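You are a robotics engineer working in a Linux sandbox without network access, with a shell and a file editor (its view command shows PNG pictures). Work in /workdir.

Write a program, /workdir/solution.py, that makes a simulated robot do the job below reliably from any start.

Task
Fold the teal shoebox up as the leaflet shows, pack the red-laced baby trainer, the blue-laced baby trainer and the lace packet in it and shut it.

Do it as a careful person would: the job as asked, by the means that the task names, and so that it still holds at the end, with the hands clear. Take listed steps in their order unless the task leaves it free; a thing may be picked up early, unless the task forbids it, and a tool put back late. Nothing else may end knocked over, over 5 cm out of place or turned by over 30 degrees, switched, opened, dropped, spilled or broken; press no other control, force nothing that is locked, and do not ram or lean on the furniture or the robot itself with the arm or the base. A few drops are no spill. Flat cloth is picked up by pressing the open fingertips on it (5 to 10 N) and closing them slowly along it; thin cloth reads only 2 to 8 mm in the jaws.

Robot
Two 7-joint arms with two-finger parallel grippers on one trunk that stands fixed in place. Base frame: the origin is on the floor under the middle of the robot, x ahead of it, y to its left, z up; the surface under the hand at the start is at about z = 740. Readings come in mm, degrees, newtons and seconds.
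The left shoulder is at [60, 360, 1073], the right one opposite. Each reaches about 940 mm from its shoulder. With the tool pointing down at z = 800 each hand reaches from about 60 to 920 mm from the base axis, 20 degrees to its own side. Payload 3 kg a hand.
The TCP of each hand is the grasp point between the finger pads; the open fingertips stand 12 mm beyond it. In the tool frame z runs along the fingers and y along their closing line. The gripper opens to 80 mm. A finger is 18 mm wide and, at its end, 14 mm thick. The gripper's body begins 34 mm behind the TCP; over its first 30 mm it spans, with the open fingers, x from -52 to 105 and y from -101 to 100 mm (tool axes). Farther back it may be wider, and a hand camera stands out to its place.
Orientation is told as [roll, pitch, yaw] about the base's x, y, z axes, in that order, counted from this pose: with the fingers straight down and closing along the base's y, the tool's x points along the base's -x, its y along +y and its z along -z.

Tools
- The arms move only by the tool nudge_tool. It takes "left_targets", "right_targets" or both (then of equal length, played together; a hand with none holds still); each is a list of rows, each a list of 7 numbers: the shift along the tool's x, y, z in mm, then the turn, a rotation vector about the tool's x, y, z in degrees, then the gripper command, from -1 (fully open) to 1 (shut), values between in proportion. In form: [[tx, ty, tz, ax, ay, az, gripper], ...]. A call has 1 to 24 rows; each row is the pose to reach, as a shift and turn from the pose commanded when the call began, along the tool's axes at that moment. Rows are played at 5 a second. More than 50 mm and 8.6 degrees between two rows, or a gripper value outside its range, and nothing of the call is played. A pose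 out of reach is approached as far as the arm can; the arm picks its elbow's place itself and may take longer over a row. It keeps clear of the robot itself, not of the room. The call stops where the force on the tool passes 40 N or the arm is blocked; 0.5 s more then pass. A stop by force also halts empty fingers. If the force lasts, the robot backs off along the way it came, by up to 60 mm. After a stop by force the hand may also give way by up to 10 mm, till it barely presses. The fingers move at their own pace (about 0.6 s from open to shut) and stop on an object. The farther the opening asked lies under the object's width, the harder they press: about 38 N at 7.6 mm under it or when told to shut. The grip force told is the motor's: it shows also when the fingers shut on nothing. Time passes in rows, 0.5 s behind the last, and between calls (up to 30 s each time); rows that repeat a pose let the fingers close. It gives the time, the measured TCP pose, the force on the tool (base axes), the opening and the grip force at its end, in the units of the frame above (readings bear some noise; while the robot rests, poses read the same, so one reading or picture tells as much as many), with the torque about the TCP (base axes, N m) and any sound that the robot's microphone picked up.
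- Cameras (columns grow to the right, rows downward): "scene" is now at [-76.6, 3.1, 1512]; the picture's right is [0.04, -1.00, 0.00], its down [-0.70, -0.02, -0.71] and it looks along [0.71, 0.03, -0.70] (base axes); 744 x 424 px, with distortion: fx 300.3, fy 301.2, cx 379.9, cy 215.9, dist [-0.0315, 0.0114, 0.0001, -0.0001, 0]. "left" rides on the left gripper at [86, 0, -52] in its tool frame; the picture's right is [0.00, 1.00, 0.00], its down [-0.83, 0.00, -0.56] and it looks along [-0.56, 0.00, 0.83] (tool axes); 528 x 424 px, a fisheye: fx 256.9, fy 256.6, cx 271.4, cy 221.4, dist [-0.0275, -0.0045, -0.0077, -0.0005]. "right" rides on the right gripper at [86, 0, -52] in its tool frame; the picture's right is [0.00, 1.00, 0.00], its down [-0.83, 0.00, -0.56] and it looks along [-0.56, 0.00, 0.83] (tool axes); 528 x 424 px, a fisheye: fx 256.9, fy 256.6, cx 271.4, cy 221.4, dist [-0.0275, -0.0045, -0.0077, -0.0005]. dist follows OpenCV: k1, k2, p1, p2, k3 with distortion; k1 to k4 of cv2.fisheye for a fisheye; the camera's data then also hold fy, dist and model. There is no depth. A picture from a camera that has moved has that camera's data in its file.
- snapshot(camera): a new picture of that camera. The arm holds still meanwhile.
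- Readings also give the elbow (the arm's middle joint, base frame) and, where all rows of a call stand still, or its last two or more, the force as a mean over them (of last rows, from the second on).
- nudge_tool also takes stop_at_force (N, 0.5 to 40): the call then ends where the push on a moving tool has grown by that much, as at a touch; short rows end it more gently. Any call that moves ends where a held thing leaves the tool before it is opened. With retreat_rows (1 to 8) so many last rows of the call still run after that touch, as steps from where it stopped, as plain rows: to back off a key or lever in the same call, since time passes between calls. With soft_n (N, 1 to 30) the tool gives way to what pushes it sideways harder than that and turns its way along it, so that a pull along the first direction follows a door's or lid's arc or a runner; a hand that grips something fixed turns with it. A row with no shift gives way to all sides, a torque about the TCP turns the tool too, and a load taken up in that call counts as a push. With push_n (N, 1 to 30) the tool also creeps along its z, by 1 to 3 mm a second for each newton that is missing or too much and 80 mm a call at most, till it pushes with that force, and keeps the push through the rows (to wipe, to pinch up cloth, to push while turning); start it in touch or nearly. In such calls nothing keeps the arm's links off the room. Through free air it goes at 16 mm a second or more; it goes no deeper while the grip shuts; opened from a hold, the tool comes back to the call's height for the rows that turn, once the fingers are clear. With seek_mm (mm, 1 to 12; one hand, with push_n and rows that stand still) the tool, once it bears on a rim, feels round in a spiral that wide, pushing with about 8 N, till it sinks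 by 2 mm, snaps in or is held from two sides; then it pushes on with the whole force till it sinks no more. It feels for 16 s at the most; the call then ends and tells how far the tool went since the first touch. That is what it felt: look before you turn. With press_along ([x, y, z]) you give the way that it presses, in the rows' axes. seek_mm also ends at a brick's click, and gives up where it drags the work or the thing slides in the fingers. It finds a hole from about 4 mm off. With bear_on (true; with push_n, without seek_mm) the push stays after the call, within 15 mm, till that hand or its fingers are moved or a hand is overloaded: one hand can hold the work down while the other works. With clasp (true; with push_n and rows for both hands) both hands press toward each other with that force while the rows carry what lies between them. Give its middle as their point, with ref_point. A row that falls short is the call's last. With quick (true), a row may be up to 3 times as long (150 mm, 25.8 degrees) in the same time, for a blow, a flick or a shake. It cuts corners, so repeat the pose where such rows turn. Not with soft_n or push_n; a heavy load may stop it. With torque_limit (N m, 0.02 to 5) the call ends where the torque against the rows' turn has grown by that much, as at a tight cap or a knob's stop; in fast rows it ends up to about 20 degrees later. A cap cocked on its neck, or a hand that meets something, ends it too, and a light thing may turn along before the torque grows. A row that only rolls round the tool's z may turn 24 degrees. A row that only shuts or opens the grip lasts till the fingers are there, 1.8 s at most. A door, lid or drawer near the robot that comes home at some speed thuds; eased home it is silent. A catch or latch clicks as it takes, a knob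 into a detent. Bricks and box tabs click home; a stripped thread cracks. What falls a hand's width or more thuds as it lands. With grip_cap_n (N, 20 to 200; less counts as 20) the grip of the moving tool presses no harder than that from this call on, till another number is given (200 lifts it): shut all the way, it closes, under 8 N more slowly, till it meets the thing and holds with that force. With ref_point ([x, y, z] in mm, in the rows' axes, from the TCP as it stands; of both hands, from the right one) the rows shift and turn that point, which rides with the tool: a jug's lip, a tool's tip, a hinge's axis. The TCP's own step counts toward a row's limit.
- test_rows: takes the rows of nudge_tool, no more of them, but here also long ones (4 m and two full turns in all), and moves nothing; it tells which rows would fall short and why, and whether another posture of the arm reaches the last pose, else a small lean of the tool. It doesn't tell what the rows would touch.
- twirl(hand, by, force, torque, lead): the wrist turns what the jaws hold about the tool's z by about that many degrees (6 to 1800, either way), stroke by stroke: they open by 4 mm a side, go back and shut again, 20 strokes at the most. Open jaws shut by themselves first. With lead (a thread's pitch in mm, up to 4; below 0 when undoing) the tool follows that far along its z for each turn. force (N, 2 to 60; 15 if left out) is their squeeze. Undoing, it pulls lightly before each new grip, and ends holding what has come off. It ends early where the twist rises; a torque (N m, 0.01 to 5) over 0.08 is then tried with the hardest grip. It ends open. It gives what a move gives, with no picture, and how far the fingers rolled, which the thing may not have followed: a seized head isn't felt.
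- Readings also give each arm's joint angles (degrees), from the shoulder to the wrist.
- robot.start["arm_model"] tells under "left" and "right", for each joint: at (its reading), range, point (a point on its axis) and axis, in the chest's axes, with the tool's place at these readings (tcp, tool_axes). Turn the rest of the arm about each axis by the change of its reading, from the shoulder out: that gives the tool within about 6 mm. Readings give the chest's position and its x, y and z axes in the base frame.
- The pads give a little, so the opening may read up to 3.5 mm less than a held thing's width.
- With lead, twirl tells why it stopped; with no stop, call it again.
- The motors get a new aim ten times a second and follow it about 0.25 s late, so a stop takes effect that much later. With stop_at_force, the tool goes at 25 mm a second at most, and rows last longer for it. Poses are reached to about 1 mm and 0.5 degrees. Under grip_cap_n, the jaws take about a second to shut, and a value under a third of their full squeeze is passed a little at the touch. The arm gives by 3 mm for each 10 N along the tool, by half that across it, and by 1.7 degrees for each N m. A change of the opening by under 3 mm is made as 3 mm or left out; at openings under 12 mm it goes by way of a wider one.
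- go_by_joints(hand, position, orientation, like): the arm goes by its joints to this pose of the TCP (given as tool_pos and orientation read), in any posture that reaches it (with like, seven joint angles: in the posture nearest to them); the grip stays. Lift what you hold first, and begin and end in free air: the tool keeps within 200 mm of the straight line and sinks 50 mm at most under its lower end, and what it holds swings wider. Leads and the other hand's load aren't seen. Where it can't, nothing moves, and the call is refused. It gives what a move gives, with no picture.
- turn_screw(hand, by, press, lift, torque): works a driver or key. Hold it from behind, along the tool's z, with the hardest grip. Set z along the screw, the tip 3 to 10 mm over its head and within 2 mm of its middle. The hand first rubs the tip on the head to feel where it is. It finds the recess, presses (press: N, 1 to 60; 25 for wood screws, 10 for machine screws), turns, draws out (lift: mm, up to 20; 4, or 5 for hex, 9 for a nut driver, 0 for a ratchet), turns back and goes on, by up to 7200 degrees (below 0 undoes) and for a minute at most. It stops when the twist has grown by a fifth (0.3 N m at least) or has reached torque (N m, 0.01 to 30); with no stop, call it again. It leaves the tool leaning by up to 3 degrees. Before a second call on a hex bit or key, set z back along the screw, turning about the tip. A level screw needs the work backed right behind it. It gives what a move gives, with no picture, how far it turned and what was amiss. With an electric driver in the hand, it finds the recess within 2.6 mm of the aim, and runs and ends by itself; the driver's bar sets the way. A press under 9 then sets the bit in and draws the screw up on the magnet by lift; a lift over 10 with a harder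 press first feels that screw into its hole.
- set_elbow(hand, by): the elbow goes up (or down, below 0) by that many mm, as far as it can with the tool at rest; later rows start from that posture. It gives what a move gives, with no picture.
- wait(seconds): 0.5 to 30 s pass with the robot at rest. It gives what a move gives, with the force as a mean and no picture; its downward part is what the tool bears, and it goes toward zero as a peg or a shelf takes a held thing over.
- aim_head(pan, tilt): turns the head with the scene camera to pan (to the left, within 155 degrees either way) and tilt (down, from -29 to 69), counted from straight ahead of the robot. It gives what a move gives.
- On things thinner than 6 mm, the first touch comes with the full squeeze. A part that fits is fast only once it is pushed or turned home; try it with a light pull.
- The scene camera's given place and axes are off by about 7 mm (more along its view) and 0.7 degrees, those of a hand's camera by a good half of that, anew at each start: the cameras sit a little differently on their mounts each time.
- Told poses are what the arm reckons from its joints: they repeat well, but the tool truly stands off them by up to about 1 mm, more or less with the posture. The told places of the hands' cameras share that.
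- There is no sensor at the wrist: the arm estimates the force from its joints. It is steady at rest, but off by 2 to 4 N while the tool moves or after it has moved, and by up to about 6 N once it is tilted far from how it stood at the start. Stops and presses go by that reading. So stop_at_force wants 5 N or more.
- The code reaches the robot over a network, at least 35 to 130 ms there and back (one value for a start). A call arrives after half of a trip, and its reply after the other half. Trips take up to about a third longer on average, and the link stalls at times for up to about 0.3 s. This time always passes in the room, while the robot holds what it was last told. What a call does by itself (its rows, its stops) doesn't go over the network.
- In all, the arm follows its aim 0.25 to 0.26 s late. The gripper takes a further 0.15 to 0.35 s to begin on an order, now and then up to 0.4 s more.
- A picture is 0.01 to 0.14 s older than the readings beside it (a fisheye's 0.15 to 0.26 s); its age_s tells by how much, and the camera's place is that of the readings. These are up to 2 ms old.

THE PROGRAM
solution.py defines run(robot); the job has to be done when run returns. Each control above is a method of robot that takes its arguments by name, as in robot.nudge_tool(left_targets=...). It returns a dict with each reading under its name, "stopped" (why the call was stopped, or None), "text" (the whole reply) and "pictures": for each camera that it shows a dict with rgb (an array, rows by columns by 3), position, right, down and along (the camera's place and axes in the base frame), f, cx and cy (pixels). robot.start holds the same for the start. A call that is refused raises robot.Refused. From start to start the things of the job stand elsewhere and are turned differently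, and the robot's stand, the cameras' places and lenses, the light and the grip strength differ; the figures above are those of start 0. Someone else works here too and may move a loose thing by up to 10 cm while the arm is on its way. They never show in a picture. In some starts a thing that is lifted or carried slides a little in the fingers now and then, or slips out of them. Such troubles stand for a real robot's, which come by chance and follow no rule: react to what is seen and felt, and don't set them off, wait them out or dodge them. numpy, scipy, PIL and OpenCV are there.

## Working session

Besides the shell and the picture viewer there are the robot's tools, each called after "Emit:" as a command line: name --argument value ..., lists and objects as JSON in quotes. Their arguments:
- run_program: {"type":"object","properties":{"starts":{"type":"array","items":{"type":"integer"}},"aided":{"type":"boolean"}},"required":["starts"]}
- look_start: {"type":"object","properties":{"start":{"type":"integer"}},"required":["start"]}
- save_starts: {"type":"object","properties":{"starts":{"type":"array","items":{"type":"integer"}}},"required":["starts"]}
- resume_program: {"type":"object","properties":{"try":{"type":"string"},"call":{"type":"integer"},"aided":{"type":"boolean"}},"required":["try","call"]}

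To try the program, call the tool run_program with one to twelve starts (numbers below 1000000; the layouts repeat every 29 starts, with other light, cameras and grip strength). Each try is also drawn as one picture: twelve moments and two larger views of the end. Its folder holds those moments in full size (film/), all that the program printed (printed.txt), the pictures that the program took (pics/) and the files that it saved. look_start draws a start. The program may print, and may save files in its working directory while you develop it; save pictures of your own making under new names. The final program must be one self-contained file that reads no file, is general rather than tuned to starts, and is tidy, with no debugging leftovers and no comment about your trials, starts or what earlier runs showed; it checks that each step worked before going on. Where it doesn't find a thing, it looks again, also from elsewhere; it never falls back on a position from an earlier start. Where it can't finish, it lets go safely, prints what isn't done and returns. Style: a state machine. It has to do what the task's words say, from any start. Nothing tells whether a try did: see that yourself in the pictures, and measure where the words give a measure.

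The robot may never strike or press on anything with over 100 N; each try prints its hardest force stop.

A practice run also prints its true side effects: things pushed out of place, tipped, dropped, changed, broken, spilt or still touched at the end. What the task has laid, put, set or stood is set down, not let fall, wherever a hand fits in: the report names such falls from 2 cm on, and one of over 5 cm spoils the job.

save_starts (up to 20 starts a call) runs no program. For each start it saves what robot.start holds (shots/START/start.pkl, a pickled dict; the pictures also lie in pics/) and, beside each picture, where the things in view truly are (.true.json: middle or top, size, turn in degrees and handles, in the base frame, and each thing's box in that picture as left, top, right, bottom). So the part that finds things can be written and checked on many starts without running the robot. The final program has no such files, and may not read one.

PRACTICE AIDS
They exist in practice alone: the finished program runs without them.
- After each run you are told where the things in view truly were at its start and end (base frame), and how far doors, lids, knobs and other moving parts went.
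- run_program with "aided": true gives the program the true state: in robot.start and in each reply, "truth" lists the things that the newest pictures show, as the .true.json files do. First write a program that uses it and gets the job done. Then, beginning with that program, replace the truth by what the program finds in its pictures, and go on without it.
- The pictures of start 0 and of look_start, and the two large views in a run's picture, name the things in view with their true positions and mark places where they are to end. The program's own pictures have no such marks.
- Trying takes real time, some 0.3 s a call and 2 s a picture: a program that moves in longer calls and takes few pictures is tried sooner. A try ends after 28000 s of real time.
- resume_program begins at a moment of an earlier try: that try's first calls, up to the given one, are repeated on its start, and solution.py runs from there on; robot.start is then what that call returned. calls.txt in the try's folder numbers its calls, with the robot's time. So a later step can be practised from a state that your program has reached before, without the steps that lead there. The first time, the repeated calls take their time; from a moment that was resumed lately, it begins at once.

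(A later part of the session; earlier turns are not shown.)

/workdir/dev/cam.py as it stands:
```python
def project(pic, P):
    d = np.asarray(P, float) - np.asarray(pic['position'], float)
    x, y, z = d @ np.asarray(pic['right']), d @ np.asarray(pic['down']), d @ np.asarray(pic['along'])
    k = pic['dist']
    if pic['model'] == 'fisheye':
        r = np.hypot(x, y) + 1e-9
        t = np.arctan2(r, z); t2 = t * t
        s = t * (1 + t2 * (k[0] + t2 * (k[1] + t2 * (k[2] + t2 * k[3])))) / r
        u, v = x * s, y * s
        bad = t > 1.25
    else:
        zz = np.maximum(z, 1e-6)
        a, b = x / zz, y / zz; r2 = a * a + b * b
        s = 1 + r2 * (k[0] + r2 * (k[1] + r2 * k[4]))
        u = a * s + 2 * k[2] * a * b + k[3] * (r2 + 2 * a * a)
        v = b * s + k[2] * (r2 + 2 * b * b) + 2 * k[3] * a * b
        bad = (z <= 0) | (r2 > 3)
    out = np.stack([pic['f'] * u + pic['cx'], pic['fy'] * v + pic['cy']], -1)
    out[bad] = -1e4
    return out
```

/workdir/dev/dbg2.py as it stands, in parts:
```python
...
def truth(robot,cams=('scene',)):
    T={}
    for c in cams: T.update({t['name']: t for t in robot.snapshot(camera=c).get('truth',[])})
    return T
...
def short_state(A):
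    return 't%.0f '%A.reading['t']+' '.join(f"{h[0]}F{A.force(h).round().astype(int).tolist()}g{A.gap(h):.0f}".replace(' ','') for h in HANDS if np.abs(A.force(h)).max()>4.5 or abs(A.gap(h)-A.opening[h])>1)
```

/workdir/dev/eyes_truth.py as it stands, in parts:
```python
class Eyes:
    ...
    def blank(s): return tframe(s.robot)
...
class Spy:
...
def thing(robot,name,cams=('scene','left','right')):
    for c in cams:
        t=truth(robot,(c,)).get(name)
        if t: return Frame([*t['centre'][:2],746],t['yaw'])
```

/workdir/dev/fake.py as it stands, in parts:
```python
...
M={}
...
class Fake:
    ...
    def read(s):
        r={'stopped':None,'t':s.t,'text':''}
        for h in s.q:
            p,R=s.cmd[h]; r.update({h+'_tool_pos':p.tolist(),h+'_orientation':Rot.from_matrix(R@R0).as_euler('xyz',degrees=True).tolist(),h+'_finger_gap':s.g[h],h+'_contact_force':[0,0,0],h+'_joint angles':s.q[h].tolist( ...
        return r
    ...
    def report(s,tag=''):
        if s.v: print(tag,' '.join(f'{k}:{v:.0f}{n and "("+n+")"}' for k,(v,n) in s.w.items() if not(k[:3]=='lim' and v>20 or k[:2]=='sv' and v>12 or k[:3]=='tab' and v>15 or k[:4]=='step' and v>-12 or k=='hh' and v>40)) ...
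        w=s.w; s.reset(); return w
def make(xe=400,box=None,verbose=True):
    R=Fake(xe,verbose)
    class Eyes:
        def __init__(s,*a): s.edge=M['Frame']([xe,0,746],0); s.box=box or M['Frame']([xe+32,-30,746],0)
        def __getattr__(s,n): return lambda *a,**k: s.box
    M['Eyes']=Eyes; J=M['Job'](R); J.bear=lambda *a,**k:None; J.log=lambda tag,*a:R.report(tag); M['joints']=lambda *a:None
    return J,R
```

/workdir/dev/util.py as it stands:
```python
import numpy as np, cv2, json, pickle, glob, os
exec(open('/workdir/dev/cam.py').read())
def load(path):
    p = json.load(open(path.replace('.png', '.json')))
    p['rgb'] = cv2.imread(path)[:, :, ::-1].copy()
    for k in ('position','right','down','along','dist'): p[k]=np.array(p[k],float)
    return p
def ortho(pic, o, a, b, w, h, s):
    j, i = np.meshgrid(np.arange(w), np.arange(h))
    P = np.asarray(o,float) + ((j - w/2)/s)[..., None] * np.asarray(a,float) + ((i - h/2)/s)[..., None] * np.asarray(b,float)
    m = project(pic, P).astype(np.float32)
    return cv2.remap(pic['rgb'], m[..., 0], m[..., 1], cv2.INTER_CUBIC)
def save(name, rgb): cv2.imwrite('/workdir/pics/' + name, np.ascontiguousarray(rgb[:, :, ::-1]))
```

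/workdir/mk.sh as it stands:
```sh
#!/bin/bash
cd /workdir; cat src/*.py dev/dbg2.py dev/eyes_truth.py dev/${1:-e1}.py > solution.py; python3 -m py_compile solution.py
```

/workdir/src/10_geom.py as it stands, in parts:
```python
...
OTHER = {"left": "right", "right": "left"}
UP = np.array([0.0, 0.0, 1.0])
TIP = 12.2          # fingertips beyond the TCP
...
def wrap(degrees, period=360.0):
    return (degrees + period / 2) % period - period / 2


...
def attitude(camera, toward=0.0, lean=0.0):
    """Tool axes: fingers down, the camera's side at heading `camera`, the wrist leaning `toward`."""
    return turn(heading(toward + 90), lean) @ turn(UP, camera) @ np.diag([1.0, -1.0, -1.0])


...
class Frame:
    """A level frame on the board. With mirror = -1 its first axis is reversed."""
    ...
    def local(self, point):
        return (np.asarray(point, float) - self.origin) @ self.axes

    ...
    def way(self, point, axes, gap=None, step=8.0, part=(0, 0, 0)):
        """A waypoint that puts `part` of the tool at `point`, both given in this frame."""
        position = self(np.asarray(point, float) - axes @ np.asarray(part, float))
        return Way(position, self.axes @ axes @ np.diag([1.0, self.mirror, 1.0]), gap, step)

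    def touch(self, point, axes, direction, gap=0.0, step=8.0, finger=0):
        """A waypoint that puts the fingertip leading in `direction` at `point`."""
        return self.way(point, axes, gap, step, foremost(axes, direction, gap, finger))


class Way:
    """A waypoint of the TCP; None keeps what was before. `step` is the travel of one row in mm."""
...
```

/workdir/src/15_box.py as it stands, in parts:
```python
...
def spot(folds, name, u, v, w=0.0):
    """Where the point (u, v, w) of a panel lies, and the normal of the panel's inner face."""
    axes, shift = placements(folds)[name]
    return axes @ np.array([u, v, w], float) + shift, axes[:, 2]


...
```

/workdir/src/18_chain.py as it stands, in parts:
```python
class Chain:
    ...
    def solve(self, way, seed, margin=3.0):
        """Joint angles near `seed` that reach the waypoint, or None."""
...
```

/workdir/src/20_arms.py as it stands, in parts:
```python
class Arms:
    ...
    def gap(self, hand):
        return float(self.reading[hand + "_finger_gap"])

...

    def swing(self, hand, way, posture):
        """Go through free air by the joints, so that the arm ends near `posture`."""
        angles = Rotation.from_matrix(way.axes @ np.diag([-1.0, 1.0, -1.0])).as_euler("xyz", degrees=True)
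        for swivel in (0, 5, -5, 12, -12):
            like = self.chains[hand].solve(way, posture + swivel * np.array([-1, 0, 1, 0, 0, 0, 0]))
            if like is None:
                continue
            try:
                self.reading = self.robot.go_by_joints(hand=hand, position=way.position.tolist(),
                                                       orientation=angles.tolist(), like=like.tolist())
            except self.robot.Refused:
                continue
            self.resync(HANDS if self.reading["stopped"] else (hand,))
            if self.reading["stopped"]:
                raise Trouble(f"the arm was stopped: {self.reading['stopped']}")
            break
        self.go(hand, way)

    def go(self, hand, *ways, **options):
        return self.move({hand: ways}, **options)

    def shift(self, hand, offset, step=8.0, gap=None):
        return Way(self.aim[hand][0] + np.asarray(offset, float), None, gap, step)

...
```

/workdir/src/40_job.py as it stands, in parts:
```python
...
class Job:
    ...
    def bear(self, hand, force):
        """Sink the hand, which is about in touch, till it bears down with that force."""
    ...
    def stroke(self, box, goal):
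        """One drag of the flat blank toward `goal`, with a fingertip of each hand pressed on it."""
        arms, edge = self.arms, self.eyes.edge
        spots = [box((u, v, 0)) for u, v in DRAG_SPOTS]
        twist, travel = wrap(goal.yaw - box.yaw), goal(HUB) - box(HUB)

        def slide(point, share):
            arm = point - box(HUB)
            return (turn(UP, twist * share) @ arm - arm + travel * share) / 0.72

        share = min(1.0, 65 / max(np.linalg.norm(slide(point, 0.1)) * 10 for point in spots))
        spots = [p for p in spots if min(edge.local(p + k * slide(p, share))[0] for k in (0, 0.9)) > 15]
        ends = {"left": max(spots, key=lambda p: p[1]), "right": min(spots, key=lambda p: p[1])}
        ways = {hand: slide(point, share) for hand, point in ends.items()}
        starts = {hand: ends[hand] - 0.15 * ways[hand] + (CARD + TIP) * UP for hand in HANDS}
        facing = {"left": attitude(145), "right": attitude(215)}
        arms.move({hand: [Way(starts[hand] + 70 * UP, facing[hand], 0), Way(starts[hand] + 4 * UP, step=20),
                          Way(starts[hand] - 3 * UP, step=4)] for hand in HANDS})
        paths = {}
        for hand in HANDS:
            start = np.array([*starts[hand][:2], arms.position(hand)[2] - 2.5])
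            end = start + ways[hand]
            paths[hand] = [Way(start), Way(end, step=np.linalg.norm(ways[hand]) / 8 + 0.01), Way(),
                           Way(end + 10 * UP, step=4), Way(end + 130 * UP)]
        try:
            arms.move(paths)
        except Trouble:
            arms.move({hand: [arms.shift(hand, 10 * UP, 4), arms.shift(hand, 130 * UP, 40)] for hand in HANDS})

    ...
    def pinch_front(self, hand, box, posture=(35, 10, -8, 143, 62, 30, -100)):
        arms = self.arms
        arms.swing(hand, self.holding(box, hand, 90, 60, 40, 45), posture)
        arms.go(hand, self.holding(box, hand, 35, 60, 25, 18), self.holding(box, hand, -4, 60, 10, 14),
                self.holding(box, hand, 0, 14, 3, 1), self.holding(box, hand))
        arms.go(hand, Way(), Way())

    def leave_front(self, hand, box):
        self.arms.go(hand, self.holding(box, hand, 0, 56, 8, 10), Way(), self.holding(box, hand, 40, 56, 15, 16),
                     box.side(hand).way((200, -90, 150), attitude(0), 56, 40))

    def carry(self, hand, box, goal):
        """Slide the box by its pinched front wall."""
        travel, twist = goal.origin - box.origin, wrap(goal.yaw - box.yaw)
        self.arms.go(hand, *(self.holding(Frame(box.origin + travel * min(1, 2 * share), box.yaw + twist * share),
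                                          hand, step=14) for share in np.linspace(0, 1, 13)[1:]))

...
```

```bash
cd /workdir && ls runs/044_start8/pics | grep png | tr '\n' ' '; sed -n '198,226p' runs/044_start8/calls.txt | tr '\n' ';'; python - <<'E'
import sys; sys.path.insert(0,'dev')
from util import *
F=sorted(glob.glob('runs/044_start8/pics/*left.png'))
P=[load(f) for f in F]; print([(f[-12:],p['position'].round()) for f,p in zip(F,P)])
a=np.radians(-127); u=np.array([np.cos(a),np.sin(a),0]); v=np.array([-np.sin(a),np.cos(a),0])
ims=[ortho(p,[656,284,766],v,u,520,320,3.6) for p in P[:4]]
while len(ims)<4: ims.append(ims[0]*0)
save('v.png',np.vstack([np.hstack(ims[:2]),np.hstack(ims[2:4])]))
E
```

```text
243_scene.png 244_scene.png 247_left.png 249_left.png 198 367.0 s nudge_tool;199 370.5 s nudge_tool;200 370.6 s snapshot;201 370.7 s snapshot;202 372.4 s go_by_joints;203 373.9 s nudge_tool;204 373.9 s snapshot;205 375.1 s nudge_tool;206 375.2 s snapshot;207 376.6 s nudge_tool;208 380.2 s nudge_tool;209 381.6 s nudge_tool;210 382.8 s nudge_tool;211 386.4 s nudge_tool;212 387.8 s nudge_tool;213 389.2 s nudge_tool;214 392.5 s nudge_tool;215 394.1 s nudge_tool;216 395.7 s nudge_tool;217 398.9 s nudge_tool;218 400.5 s nudge_tool;219 405.7 s nudge_tool;220 407.7 s nudge_tool;221 409.5 s nudge_tool;222 410.6 s nudge_tool;223 414.7 s nudge_tool;224 415.4 s nudge_tool;225 415.4 s test_rows;[('247_left.png', array([586., 336., 907.])), ('249_left.png', array([623., 384., 866.]))]
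```

View /workdir/pics/v.png

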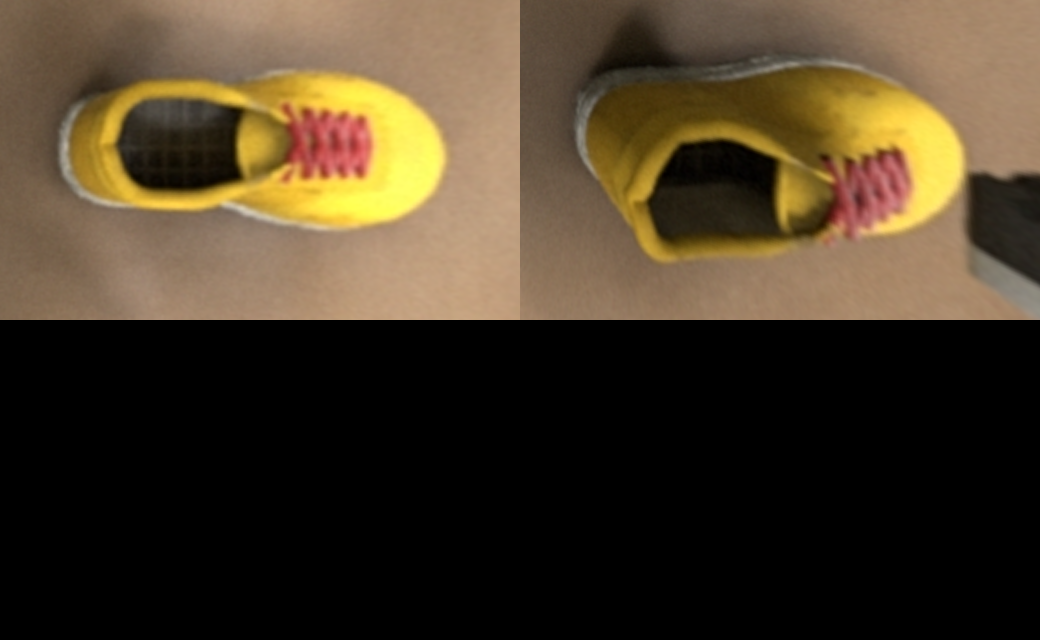

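```bash
cd /workdir
cat >> src/40_job.py <<'E'

    def pack(self, hand, thing, box, grip, height, across):
        """Take a thing `grip` mm ahead of its middle and `height` mm over its foot, and set it down in the box."""
        arms, down = self.arms, attitude(-90)
        arms.swing(hand, thing.way((0, grip, 120), down, 60), arms.posture_for(hand, thing.way((0, grip, 120), down)))
        arms.go(hand, thing.way((0, grip, 60), down, 60, 25), thing.way((0, grip, height), down, 60, 12))
        arms.go(hand, Way(gap=0), grip_cap_n=20)
        width = arms.gap(hand)
        self.log('grip %.1f'%width)
        arms.go(hand, thing.way((0, grip, height + 75), down, 0, 15))
        over = box.way((across, grip + 3, height + 72), down, 0)
        arms.swing(hand, over, arms.posture_for(hand, over))
        self.log('over')
        arms.go(hand, box.way((across, grip + 3, 45), down, 0, 8))
        arms.go(hand, box.way((across, grip + 2, 29), down, 0, 3), stop_at_force=6)
        self.log('down')
        arms.go(hand, Way(gap=width + 9), Way(), Way())
        arms.go(hand, box.way((across, grip, 130), down, step=14))

    def spread_trainers(self, hand, box):
        """Make room for the packet by opening the jaws between the trainers."""
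        arms, down = self.arms, attitude(-90)
        arms.go(hand, box.way((0, -8, 110), down, 0, 25), Way(), box.way((0, -8, 50), down, 0, 15),
                box.way((0, -8, 29), down, 0, 5))
        arms.go(hand, *(Way(gap=gap) for gap in range(8, 41, 4)), Way(), Way(), Way(gap=25), Way())
        arms.go(hand, box.way((0, -8, 130), down, step=14))

    def pinch_tuck(self, hand, box):
        arms, side, axes = self.arms, box.side(hand), attitude(0, 0, 12)
        arms.swing(hand, side.way((15, 56, 270), axes, 70), (25, 5, -5, 135, 10, 45, -60))
        arms.go(hand, side.way((0, 56, 208), axes, 70, 15), Way(gap=0), Way(), Way(), Way(), grip_cap_n=200)

    def fold_wing(self, hand, box):
        """Sweep the wing round with one finger and squeeze it flat on the lid. The hand keeps its hold."""
        arms, side, axes = self.arms, box.side(hand), attitude(0, 0, 70)

        def along(angle, gap=80):
            point, normal = spot({"back": 90, "Rwing": angle}, "Rwing", 78.5 + np.interp(angle, (90, 150), (38, 34)), 165)
            return side.touch(point, axes, normal, gap, 10, 1)

        arms.swing(hand, side.way((210, 130, 150), axes, 80), (-20, 35, 35, 120, 70, 70, -120))
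        arms.go(hand, side.way((125, 130, 112), axes, 80, 25), *map(along, range(0, 151, 15)))
        self.log('wing150')
        arms.go(hand, along(158, 50), side.way((58, 58, 112), axes, 22, 5), side.way((58, 55, 112), axes, 0, 3), Way(), Way())
        self.log('wing')

    def leave_wing(self, hand, box):
        side, axes = box.side(hand), attitude(0, 0, 70)
        self.arms.go(hand, side.way((58, 40, 112), axes, 60, 5), side.way((75, 30, 118), axes, 80, 8),
                     side.way((130, 30, 135), axes, 80, 15), side.way((230, 30, 200), attitude(0, 0, 35), 80, 35))

    def fold_tuck(self, hand, box):
        arms, side, axes = self.arms, box.side(hand), attitude(0)

        def along(angle, gap=80):
            point, normal = spot({"back": 90, "tuck": angle}, "tuck", 10, 222.5 + 40)
            return side.touch(point, axes, normal, gap, 10, 1)

        arms.swing(hand, side.way((40, 135, 270), axes, 80), (25, 5, -5, 135, 10, 45, -60))
        arms.go(hand, side.way((10, 130, 218), axes, 80, 25), *map(along, range(0, 136, 15)))
        self.log('tuck135')
        arms.go(hand, along(135, 46), Way())
        self.leave_wing(OTHER[hand], box)
        arms.go(hand, side.way((10, 50, 146), axes, 20, 4), side.way((10, 55, 143), axes, 0, 3), Way(), Way())
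        self.log('tuck')

    def shut_lid(self, hand, box):
        """Carry the lid down by its ridge, the tuck held in by the front finger, and press it home."""
        arms, side, axes = self.arms, box.side(hand), attitude(0)

        def astride(lid, tuck, gap, step=8.0):
            ridge = spot({"back": 90, "lid": lid}, "lid", 10, 222.5)[0]
            behind, ahead = np.tan(np.radians(lid)), np.tan(np.radians(180 - lid - tuck))
            depth = (gap - 3) / (behind + ahead)
            return side.way(ridge + (0, depth * (behind - ahead) / 2, TIP + 1 - depth), axes, gap, step)

        def pressing(lid, step=5.0):
            point = spot({"back": 90, "lid": lid}, "lid", 10, 195, 0)[0]
            return side.way(point, axes, 80, step, (0, -40, TIP))

        arms.go(hand, astride(0, 140, 28), astride(5, 125, 36), astride(15, 115, 40))
        self.log('15')
        arms.go(hand, *(astride(lid, 115, 40) for lid in (22, 30, 38)))
        self.log('38')
        arms.go(hand, astride(46, 115, 46), astride(53, 115, 52), astride(59, 114, 56, 5))
        self.log('59')
        arms.go(hand, astride(63, 112, 58, 3), astride(67, 108, 60, 3))
        self.log('67')
        arms.go(hand, pressing(69), *map(pressing, (75, 81, 87)))
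        self.log('87')
        arms.clicks = 0
        arms.go(hand, pressing(90, 2))
        self.log('90')
        for force in (8, 15):
            self.bear(hand, force)
            self.log('press')
        arms.go(hand, arms.shift(hand, 15 * UP), side.way((150, -20, 220), axes, 80, 35))
E
python - <<'E'
s=open('/workdir/src/20_arms.py').read()
s=s.replace("    def swing(",'''    def posture_for(self, hand, way):
        """An elbow-up posture for a waypoint with the fingers about straight down, or None."""
        found = [self.chains[hand].solve(way, (15, 25, 0, 125, 0, 40, roll), 8) for roll in (-150, -45, 60)]
        return min((angles for angles in found if angles is not None), key=lambda angles: abs(angles[6] + 45), default=None)

    def swing(''')
open('/workdir/src/20_arms.py','w').write(s)
E
cat > /tmp/t6.py <<'E'
exec(open('/workdir/dev/fake.py').read())
M['print']=lambda *a:None
F=M['Frame']
for xe in (388,447):
    J,R=make(xe,verbose=True); box=F([xe+105,-40,746],-90)
    R.box=box; R.ang={'front':90,'back':89,'lid':3,'tuck':1}; R.ang.update({s+k:90 for s in 'LR' for k in('fe','be','out','top','in')})
    J.log=lambda *a:None
    J.pack('left',F([656,284,746],-127),box,-20,28.5,-36); R.report('red')
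    J.arms.go('left',box.way((-250,-20,200),M['attitude'](-120)))
    J.pack('right',F([716,-229,746],-158),box,-20,28.5,36); R.report('blue')
    J.spread_trainers('right',box); R.report('spread')
    R.skip=('uck',); J.pinch_tuck('right',box); R.report('ptuck')
    R.skip=('wing','id'); J.fold_wing('left',box); R.report('lwing'); R.ang['Lwing']=175
    J.arms.go('right',M['Way'](gap=70),J.arms.shift('right',(0,0,60),20),J.arms.shift('right',(0,-150,60),40)); R.report()
    J.fold_wing('right',box); R.report('rwing'); R.ang['Rwing']=93; J.leave_wing('right',box); R.report('left')
    R.skip=('wing','id','uck'); J.fold_tuck('right',box); R.report('tuck'); R.ang=None; J.shut_lid('right',box); R.report('shut')
E
python /tmp/t6.py
```

```text
red link:107 tabboxl:4(body-Lin) l-8[66,19,-24,127,13,36,32] r-1[6,-10,5,143,1,47,10]
blue link:106 tabboxr:4(body-Rin) l5[55,-9,-35,147,-8,40,-4] r-5[61,12,-26,137,10,32,27]
spread tabboxr:4(body-Rin) link:80 l5[55,-9,-35,147,-8,40,-4] r-7[62,17,-24,131,12,34,28]
ptuck link:143 l5[55,-9,-35,147,-8,40,-4] r0[30,12,1,123,16,40,-70]
lwing tabboxl:-25(body-Lwing) link:135 l23[-15,38,39,123,87,44,-152] r0[30,12,1,123,16,40,-70]
 link:135 l23[-15,38,39,123,87,44,-152] r0[22,-3,-6,132,15,48,-83]
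rwing tabboxr:-25(body-Rwing) link:184 l23[-15,38,39,123,87,44,-152] r19[-22,33,36,127,81,51,-152]
left tabboxr:5(block-lid) link:184 l23[-15,38,39,123,87,44,-152] r0[-28,0,30,141,49,50,-124]
tuck tabboxr:-25(body-tuck) link:97 tabboxl:5(block-Lwing) l1[-22,2,35,140,52,44,-118] r-0[33,20,0,121,0,39,-58]
shut link:182 l1[-22,2,35,140,52,44,-118] r1[28,-8,-5,145,-1,43,-67]
red link:106 tabboxl:4(body-Lin) l-11[63,26,-26,117,17,40,26] r-1[6,-10,5,143,1,47,10]
blue link:106 tabboxr:4(body-Rin) l-1[52,2,-34,137,2,41,-14] r-9[58,20,-27,127,15,36,21]
spread tabboxr:4(body-Rin) link:77 l-1[52,2,-34,137,2,41,-14] r-10[59,24,-26,120,16,39,22]
ptuck link:124 l-1[52,2,-34,137,2,41,-14] r0[28,20,0,112,15,44,-72]
lwing tabboxl:-25(body-Lwing) link:135 l24[-13,43,37,112,79,45,-145] r0[28,20,0,112,15,44,-72]
 link:135 l24[-13,43,37,112,79,45,-145] r-1[20,7,-5,120,16,51,-85]
rwing tabboxr:-25(body-Rwing) link:184 l24[-13,43,37,112,79,45,-145] r21[-20,39,34,117,74,51,-145]
left tabboxr:5(block-lid) link:184 l24[-13,43,37,112,79,45,-145] r4[-23,9,25,130,43,49,-119]
tuck tabboxr:-25(body-tuck) link:97 tabboxl:5(block-Lwing) l5[-16,11,28,129,45,44,-114] r-1[31,27,-2,110,1,44,-61]
shut link:176 l5[-16,11,28,129,45,44,-114] r-0[26,0,-6,135,0,45,-70]
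```

```bash
cd /workdir && cat > dev/e1.py <<'E'


EDGE_X=396
def goods(robot,box):
    T=truth(robot,('scene','left','right'))
    print('   ',[(n[:4],box.local(t['centre']).round().astype(int).tolist(),round(wrap(t['yaw']-box.yaw)),t['tilt']) for n,t in T.items() if n[:4] in('red-','blue','lace') and abs(box.local(t['centre'])[0])<120])
def run(robot):
    robot=Spy(robot)
    J=Job(robot); log=J.log; quiet=lambda *a:None; arms=J.arms
    J.log=lambda t,*a: print(t,short_state(arms)) if t!='over' else None
    box=J.eyes.blank()
    J.pack('left',thing(robot,'red-laced baby trainer'),box,-20,28.5,-36)
    arms.go('left',box.way((-250,-20,200),attitude(-120))); box=J.eyes.blank(); goods(robot,box)
    J.pack('right',thing(robot,'blue-laced baby trainer'),box,-20,28.5,36); box=J.eyes.blank(); goods(robot,box)
    J.spread_trainers('right',box); box=J.eyes.blank(); goods(robot,box)
    P=thing(robot,'lace packet'); P=Frame(P.origin,-90+wrap(P.yaw+90,180))
    arms.go('right',box.way((250,-20,150),attitude(-90)))
    J.pack('right',P,box,-20,21,0); box=J.eyes.blank(); goods(robot,box); print(box.origin,box.yaw)
    arms.go('right',box.way((200,-20,270),attitude(-45)))
E
./mk.sh e1
```

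```text
(no output)
```

Emit:
resume_program --try "044_start8" --call 199 --aided true

```text
start 8: the program crashed; ended at 413 s after 26 calls; force stops 1, the hardest at 46 N; side effects: baby box flap is still touched; picture: runs/045_start8/film.png
truly, at the start (base frame, mm): teal shoebox middle [541.0, 43.0, 747.0], turned -90.0 degrees; red-laced baby trainer middle [655.0, 284.0, 766.0], turned -127.0 degrees; teal shoebox inside top [545.0, 43.0, 748.0], turned -90.0 degrees; blue-laced baby trainer middle [715.0, -229.0, 766.0], turned -158.0 degrees; lace packet middle [492.0, -322.0, 755.0], turned -6.0 degrees; teal shoebox left wall top middle [540.0, 188.0, 747.0], turned to -0.0 degrees (shut 90.0, open 0.0); teal shoebox left outer wall middle [540.0, 157.0, 747.0], turned to 0.0 degrees (shut 90.0, open 0.0); teal shoebox left inner wall middle [540.0, 219.0, 747.0], turned to -0.0 degrees (shut 90.0, open 0.0); teal shoebox left back ear middle [623.0, 151.0, 747.0], turned to 0.0 degrees (shut 90.0, open 0.0); teal shoebox left front ear middle [457.0, 151.0, 747.0], turned to -0.0 degrees (shut 90.0, open 0.0); teal shoebox right inner wall middle [542.0, -133.0, 747.0], turned to -0.0 degrees (shut 90.0, open 0.0); teal shoebox right wall top middle [541.0, -102.0, 747.0], turned to -0.0 degrees (shut 90.0, open 0.0); teal shoebox back wall middle [625.0, 43.0, 747.0], turned to -0.0 degrees (shut 90.0, open 0.0); packing kit board middle [616.0, 43.0, 743.0], turned -90.0 degrees; teal shoebox left lid wing middle [710.0, 143.0, 747.0], turned to 0.0 degrees (shut 90.0, open 0.0); teal shoebox right outer wall middle [541.0, -71.0, 747.0], turned to 0.0 degrees (shut 90.0, open 0.0)
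truly, at the end (base frame, mm): teal shoebox middle [517.0, -215.0, 815.0], turned -72.0 degrees; red-laced baby trainer middle [502.0, -5.0, 766.0], turned -93.0 degrees; teal shoebox inside top [519.0, -215.0, 812.0], turned -72.0 degrees; blue-laced baby trainer middle [719.0, -228.0, 761.0], turned -158.0 degrees; lace packet middle [509.0, -361.0, 755.0], turned -16.0 degrees; teal shoebox tuck flap middle [704.0, -153.0, 778.0], turned to -6.5 degrees (shut 90.0, open 0.0); teal shoebox right lid wing middle [661.0, -271.0, 771.0], turned to 1.1 degrees (shut 90.0, open 0.0); teal shoebox lid middle [628.0, -178.0, 771.0], turned to 1.8 degrees (shut 90.0, open 0.0); teal shoebox right wall top middle [598.0, -277.0, 820.0], turned to 94.8 degrees (shut 90.0, open 0.0); teal shoebox right back ear middle [572.0, -285.0, 786.0], turned to 89.5 degrees (shut 90.0, open 0.0); teal shoebox right inner wall middle [570.0, -283.0, 817.0], turned to 84.5 degrees (shut 90.0, open 0.0); teal shoebox right outer wall middle [572.0, -288.0, 817.0], turned to 89.5 degrees (shut 90.0, open 0.0); teal shoebox back wall middle [549.0, -204.0, 762.0], turned to 89.7 degrees (shut 90.0, open 0.0); teal shoebox left lid wing middle [598.0, -84.0, 772.0], turned to 1.1 degrees (shut 90.0, open 0.0); teal shoebox right front ear middle [567.0, -287.0, 849.0], turned to 89.5 degrees (shut 90.0, open 0.0); teal shoebox front wall middle [539.0, -208.0, 874.0], turned to 90.0 degrees (shut 90.0, open 0.0)
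truly, parts that move: teal shoebox left wall top turns from 90 (shut) to 0 (open) degrees: -0 at the start, -0 to 88.2 on the way, 88.2 at the end; teal shoebox left outer wall turns from 90 (shut) to 0 (open) degrees: 0 at the start, 0 to 90.4 on the way, 89.6 at the end; teal shoebox left inner wall turns from 90 (shut) to 0 (open) degrees: -0 at the start, -0 to 92.3 on the way, 92.1 at the end; teal shoebox left back ear turns from 90 (shut) to 0 (open) degrees: 0 at the start, 0 to 0 on the way, 0 at the end; teal shoebox left front ear turns from 90 (shut) to 0 (open) degrees: -0 at the start, -0 to 90 on the way, 89.5 at the end; teal shoebox right inner wall turns from 90 (shut) to 0 (open) degrees: -0 at the start, -0 to 84.5 on the way, 84.5 at the end; teal shoebox right wall top turns from 90 (shut) to 0 (open) degrees: -0 at the start, -0 to 94.8 on the way, 94.8 at the end; teal shoebox back wall turns from 90 (shut) to 0 (open) degrees: -0 at the start, -0 to 89.7 on the way, 89.7 at the end
grip 24.6 t378 lF[-2,1,1]g25
   TEXT nudge_tool stopped in row 6 (left hand): the force on the tool changed by as much as was asked; the commanded pose now lies on the row's line, as far a
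down t388 lF[0,1,2]g23
    [('blue', [77, 237, 20], -89, 0)]
   TEXT nudge_tool stops so far: 1, the hardest at 46 N
   TEXT nudge_tool stopped in row 1 (right hand): the force on the tool passed its limit at 46 N (the readings are from after the stop); the commanded pose is 
TROUBLE the arm was stopped: stopped in row 1 (right hand): the force on the tool passed its limit at 46 N (the readings are from after the stop); the commanded pose is now the measured one
q [50, -7, -30, 146, -5, 40, -6] [30, 45, -18, 98, 21, 40, 68]
 t 413.0 | l e[0.0, 0.0, 0.0] F[-2, 2, 0] g33.9 | r e[0.0, 0.0, 0.0] F[1, 1, 8] g9.6
right near row 0 of 1 [ 712.8 -209.2  789.8] every row is in reach
Traceback (most recent call last):
  File "solution.py", line 745, in run
    J.pack('right',thing(robot,'blue-laced baby trainer'),box,-20,28.5,36); box=J.eyes.blank(); goods(robot,box)
    ~~~~~~^^^^^^^^^^^^^^^^^^^^^^^^^^^^^^^^^^^^^^^^^^^^^^^^^^^^^^^^^^^^^^^^
  File "solution.py", line 572, in pack
    arms.go(hand, Way(gap=0), grip_cap_n=20)
    ~~~~~~~^^^^^^^^^^^^^^^^^^^^^^^^^^^^^^^^^
  File "solution.py", line 286, in go
    return self.move({hand: ways}, **options)
           ~~~~~~~~~^^^^^^^^^^^^^^^^^^^^^^^^^
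  File "solution.py", line 704, in _move2
    try: return _move(s,paths,**o)
                ~~~~~^^^^^^^^^^^^^
  File "solution.py", line 255, in move
    raise Trouble(f"the arm was stopped: {self.reading['stopped']}")
<run_path>.Trouble: the arm was stopped: stopped in row 1 (right hand): the force on the tool passed its limit at 46 N (the readings are from after the stop); the commanded pose is now the measured one
```

```bash
cd /workdir; sed -n '200,226p' runs/045_start8/calls.txt | tr '\n' ';'; ls runs/045_start8/film runs/045_start8/pics | grep png | tr '\n' ' '; python - <<'E'
import cv2,glob,numpy as np
F=sorted(glob.glob('runs/045_start8/pics/*.png'))
ims=[cv2.resize(cv2.imread(f),(330,230)) for f in F][:12]
while len(ims)%4: ims.append(ims[0]*0)
cv2.imwrite('pics/v.png',np.vstack([np.hstack(ims[i:i+4]) for i in range(0,len(ims),4)]))
E
```

```text
200 370.6 s snapshot;201 370.7 s snapshot;202 372.4 s go_by_joints;203 373.7 s nudge_tool;204 375.4 s nudge_tool;205 378.2 s nudge_tool;206 379.8 s nudge_tool;207 382.9 s go_by_joints;208 383.8 s nudge_tool;209 385.8 s nudge_tool;210 388.1 s nudge_tool;211 389.7 s nudge_tool;212 391.9 s nudge_tool;213 397.3 s nudge_tool;214 399.1 s nudge_tool;215 399.1 s snapshot;216 399.2 s snapshot;217 399.3 s snapshot;218 399.4 s snapshot;219 399.5 s snapshot;220 404.4 s go_by_joints;221 405.7 s nudge_tool;222 407.6 s nudge_tool;223 412.0 s nudge_tool;224 413.0 s nudge_tool;225 413.1 s test_rows;00_361s.png 01_361s.png 02_371s.png 03_371s.png 04_392s.png 05_392s.png 06_399s.png 07_399s.png 08_399s.png 09_399s.png 10_413s.png 11_413s.png 243_right.png 244_scene.png 259_right.png 260_scene.png 261_left.png 262_right.png 263_scene.png 
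```

View /workdir/pics/v.png

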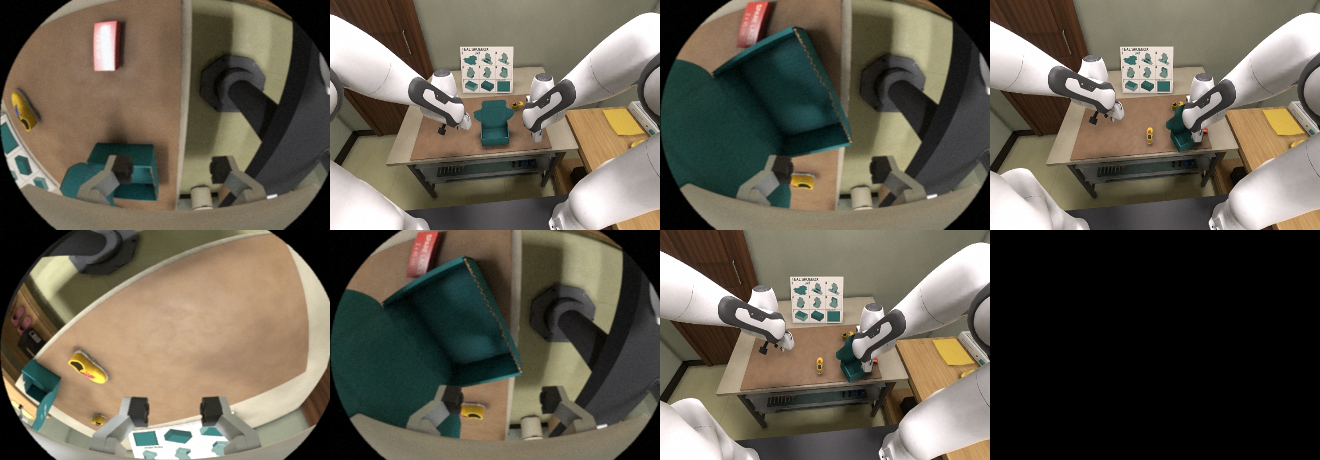

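```bash
cd /workdir && python - <<'E'
s=open('src/20_arms.py').read()
i=s.index("    def posture_for("); j=s.index("    def swing(")
s=s[:i]+'''    def turning(self, hand, way):
        """Waypoints that lead the upright hand to `way`, turning the way round that its wrist allows, or None."""
        position, axes = self.aim[hand]
        camera, goal = (np.degrees(np.arctan2(a[1, 0], a[0, 0])) for a in (axes, way.axes))
        short = wrap(goal - camera)
        for twist in (short, short - np.copysign(360, short)):
            ways = [Way(position + (way.position - position) * share, attitude(camera + twist * share), way.gap, way.step)
                    for share in np.linspace(0, 1, int(abs(twist) / 32) + 2)[1:]]
            angles = self.reading[hand + "_joint angles"]
            for each in ways:
                angles = None if angles is None else self.chains[hand].solve(each, angles, 5)
            if angles is not None:
                return ways
        return None

'''+s[j:]
open('src/20_arms.py','w').write(s)
s=open('src/40_job.py').read()
i=s.index("        arms.swing(hand, thing.way((0, grip, 120)"); j=s.index("        self.log('over')")
s=s[:i]+'''        beside = box.side(hand).way((265, -30, 110), down, None, 30)
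        arms.go(hand, beside)
        arms.go(hand, *arms.turning(hand, thing.way((0, grip, 110), down, 60)))
        arms.go(hand, thing.way((0, grip, 60), down, 60, 25), thing.way((0, grip, height), down, 60, 12))
        arms.go(hand, Way(gap=0), grip_cap_n=20)
        width = arms.gap(hand)
        self.log('grip %.1f'%width)
        arms.go(hand, thing.way((0, grip, height + 25), down, 0, 10))
        arms.go(hand, *arms.turning(hand, box.side(hand).way((265, -30, height + 25), down, 0, 25)))
        arms.go(hand, box.side(hand).way((220, grip, height + 68), down, 0, 20), box.way((across, grip + 3, height + 68), down, 0, 20))
'''+s[j:]
s=s.replace("""        arms.go(hand, box.way((across, grip, 130), down, step=14))
""","""        arms.go(hand, box.way((across, grip, 110), down, step=14), beside)
""")
open('src/40_job.py','w').write(s)
s=open('dev/e1.py').read()
s=s.replace("arms.go('left',box.way((-250,-20,200),attitude(-120))); ","")
s=s.replace("    arms.go('right',box.way((250,-20,150),attitude(-90)))\n","")
s=s.replace("    box=J.eyes.blank()\n    J.pack('left'","    box=J.eyes.blank(); J.pinch_front('right',box); g=Frame(J.eyes.edge((72,0,0)),-90); J.carry('right',box,g); J.leave_front('right',g); box=J.eyes.blank()\n    J.pack('left'")
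s=s.replace("    arms.go('right',box.way((200,-20,270),attitude(-45)))\n","")
open('dev/e1.py','w').write(s)
E
./mk.sh e1
```

```text
(no output)
```

Emit:
resume_program --try "044_start8" --call 199 --aided true

```text
start 8: the program ran to its end; ended at 486 s after 65 calls; force stops 0; side effects: none; picture: runs/046_start8/film.png
truly, at the start (base frame, mm): teal shoebox middle [541.0, 43.0, 747.0], turned -90.0 degrees; red-laced baby trainer middle [655.0, 284.0, 766.0], turned -127.0 degrees; teal shoebox inside top [545.0, 43.0, 748.0], turned -90.0 degrees; blue-laced baby trainer middle [715.0, -229.0, 766.0], turned -158.0 degrees; lace packet middle [492.0, -322.0, 755.0], turned -6.0 degrees; teal shoebox left wall top middle [540.0, 188.0, 747.0], turned to -0.0 degrees (shut 90.0, open 0.0); teal shoebox left outer wall middle [540.0, 157.0, 747.0], turned to 0.0 degrees (shut 90.0, open 0.0); teal shoebox left inner wall middle [540.0, 219.0, 747.0], turned to -0.0 degrees (shut 90.0, open 0.0); teal shoebox left back ear middle [623.0, 151.0, 747.0], turned to 0.0 degrees (shut 90.0, open 0.0); teal shoebox left front ear middle [457.0, 151.0, 747.0], turned to -0.0 degrees (shut 90.0, open 0.0); teal shoebox right inner wall middle [542.0, -133.0, 747.0], turned to -0.0 degrees (shut 90.0, open 0.0); teal shoebox right wall top middle [541.0, -102.0, 747.0], turned to -0.0 degrees (shut 90.0, open 0.0); teal shoebox back wall middle [625.0, 43.0, 747.0], turned to -0.0 degrees (shut 90.0, open 0.0); packing kit board middle [616.0, 43.0, 743.0], turned -90.0 degrees; teal shoebox left lid wing middle [710.0, 143.0, 747.0], turned to 0.0 degrees (shut 90.0, open 0.0); teal shoebox right outer wall middle [541.0, -71.0,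 747.0], turned to 0.0 degrees (shut 90.0, open 0.0)
truly, at the end (base frame, mm): teal shoebox middle [466.0, 1.0, 747.0], turned -90.0 degrees; red-laced baby trainer middle [469.0, 53.0, 768.0], turned -90.0 degrees; teal shoebox inside top [470.0, 1.0, 748.0], turned -90.0 degrees; blue-laced baby trainer middle [465.0, -52.0, 768.0], turned -92.0 degrees; lace packet middle [470.0, 0.0, 757.0], turned -90.0 degrees; teal shoebox right lid wing middle [519.0, -99.0, 861.0], turned to 1.4 degrees (shut 90.0, open 0.0); teal shoebox left lid wing middle [521.0, 99.0, 861.0], turned to 0.0 degrees (shut 90.0, open 0.0); teal shoebox left wall top middle [467.0, 84.0, 804.0], turned to 88.2 degrees (shut 90.0, open 0.0); teal shoebox right wall top middle [466.0, -83.0, 804.0], turned to 94.8 degrees (shut 90.0, open 0.0); teal shoebox left outer wall middle [467.0, 87.0, 776.0], turned to 89.6 degrees (shut 90.0, open 0.0); teal shoebox right outer wall middle [466.0, -85.0, 776.0], turned to 89.5 degrees (shut 90.0, open 0.0); teal shoebox left inner wall middle [467.0, 82.0, 776.0], turned to 92.1 degrees (shut 90.0, open 0.0); teal shoebox right inner wall middle [466.0, -80.0, 776.0], turned to 84.5 degrees (shut 90.0, open 0.0); teal shoebox right back ear middle [497.0, -83.0, 774.0], turned to 89.5 degrees (shut 90.0, open 0.0); teal shoebox left back ear middle [498.0, 84.0, 774.0], turned to 89.5 degrees (shut 90.0, open 0.0); teal shoebox front wall middle [410.0, 1.0, 775.0], turned to 90.0 degrees (shut 90.0, open 0.0)
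truly, parts that move: teal shoebox left wall top turns from 90 (shut) to 0 (open) degrees: -0 at the start, -0 to 88.2 on the way, 88.2 at the end; teal shoebox left outer wall turns from 90 (shut) to 0 (open) degrees: 0 at the start, 0 to 90.4 on the way, 89.6 at the end; teal shoebox left inner wall turns from 90 (shut) to 0 (open) degrees: -0 at the start, -0 to 92.3 on the way, 92.1 at the end; teal shoebox left back ear turns from 90 (shut) to 0 (open) degrees: 0 at the start, 0 to 89.5 on the way, 89.5 at the end; teal shoebox left front ear turns from 90 (shut) to 0 (open) degrees: -0 at the start, -0 to 90 on the way, 89.5 at the end; teal shoebox right inner wall turns from 90 (shut) to 0 (open) degrees: -0 at the start, -0 to 84.5 on the way, 84.5 at the end; teal shoebox right wall top turns from 90 (shut) to 0 (open) degrees: -0 at the start, -0 to 94.8 on the way, 94.8 at the end; teal shoebox back wall turns from 90 (shut) to 0 (open) degrees: -0 at the start, -0 to 89.4 on the way, 89.4 at the end
grip 25.0 t398 lF[-3,2,0]g25
down t409 lF[-2,1,6]g23
    [('red-', [-35, 1, 22], -1, 0)]
grip 24.0 t430 rF[1,0,0]g24
down t441 rF[0,1,4]g23
    [('red-', [-35, 2, 22], -2, 0), ('blue', [35, -1, 22], 1, 0)]
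    [('red-', [-52, 3, 22], 0, 0), ('blue', [53, -1, 22], -2, 0)]
grip 28.8 t469 rF[1,0,0]g29
down t481 rF[1,-1,-1]g29
    [('red-', [-52, 3, 22], 0, 0), ('blue', [53, -1, 22], -2, 0), ('lace', [1, 4, 11], 0, 0)]
[466.   1. 746.] -90.0
```

```bash
cd /workdir; tail -7 runs/046_start8/calls.txt | tr '\n' ';'; python - <<'E'
s=open('dev/e1.py').read()
s=s[:s.index("    J.log=lambda t")]+'''    box=J.eyes.blank()
    arms.go('right',box.way((230,-20,270),attitude(-45)))
    J.pinch_tuck('right',box); J.fold_wing('left',box)
    arms.go('right',Way(gap=70),Way(),arms.shift('right',(0,0,60),20),arms.shift('right',(0,-200,60),40))
    J.fold_wing('right',box); J.leave_wing('right',box); log('left wing')
    J.fold_tuck('right',box); J.shut_lid('right',box); log('end'); goods(robot,box)
'''
open('dev/e1.py','w').write(s)
E
./mk.sh e1
```

```text
258 480.6 s nudge_tool;259 482.0 s nudge_tool;260 485.6 s nudge_tool;261 485.7 s snapshot;262 485.8 s snapshot;263 485.9 s snapshot;264 485.9 s snapshot;
```

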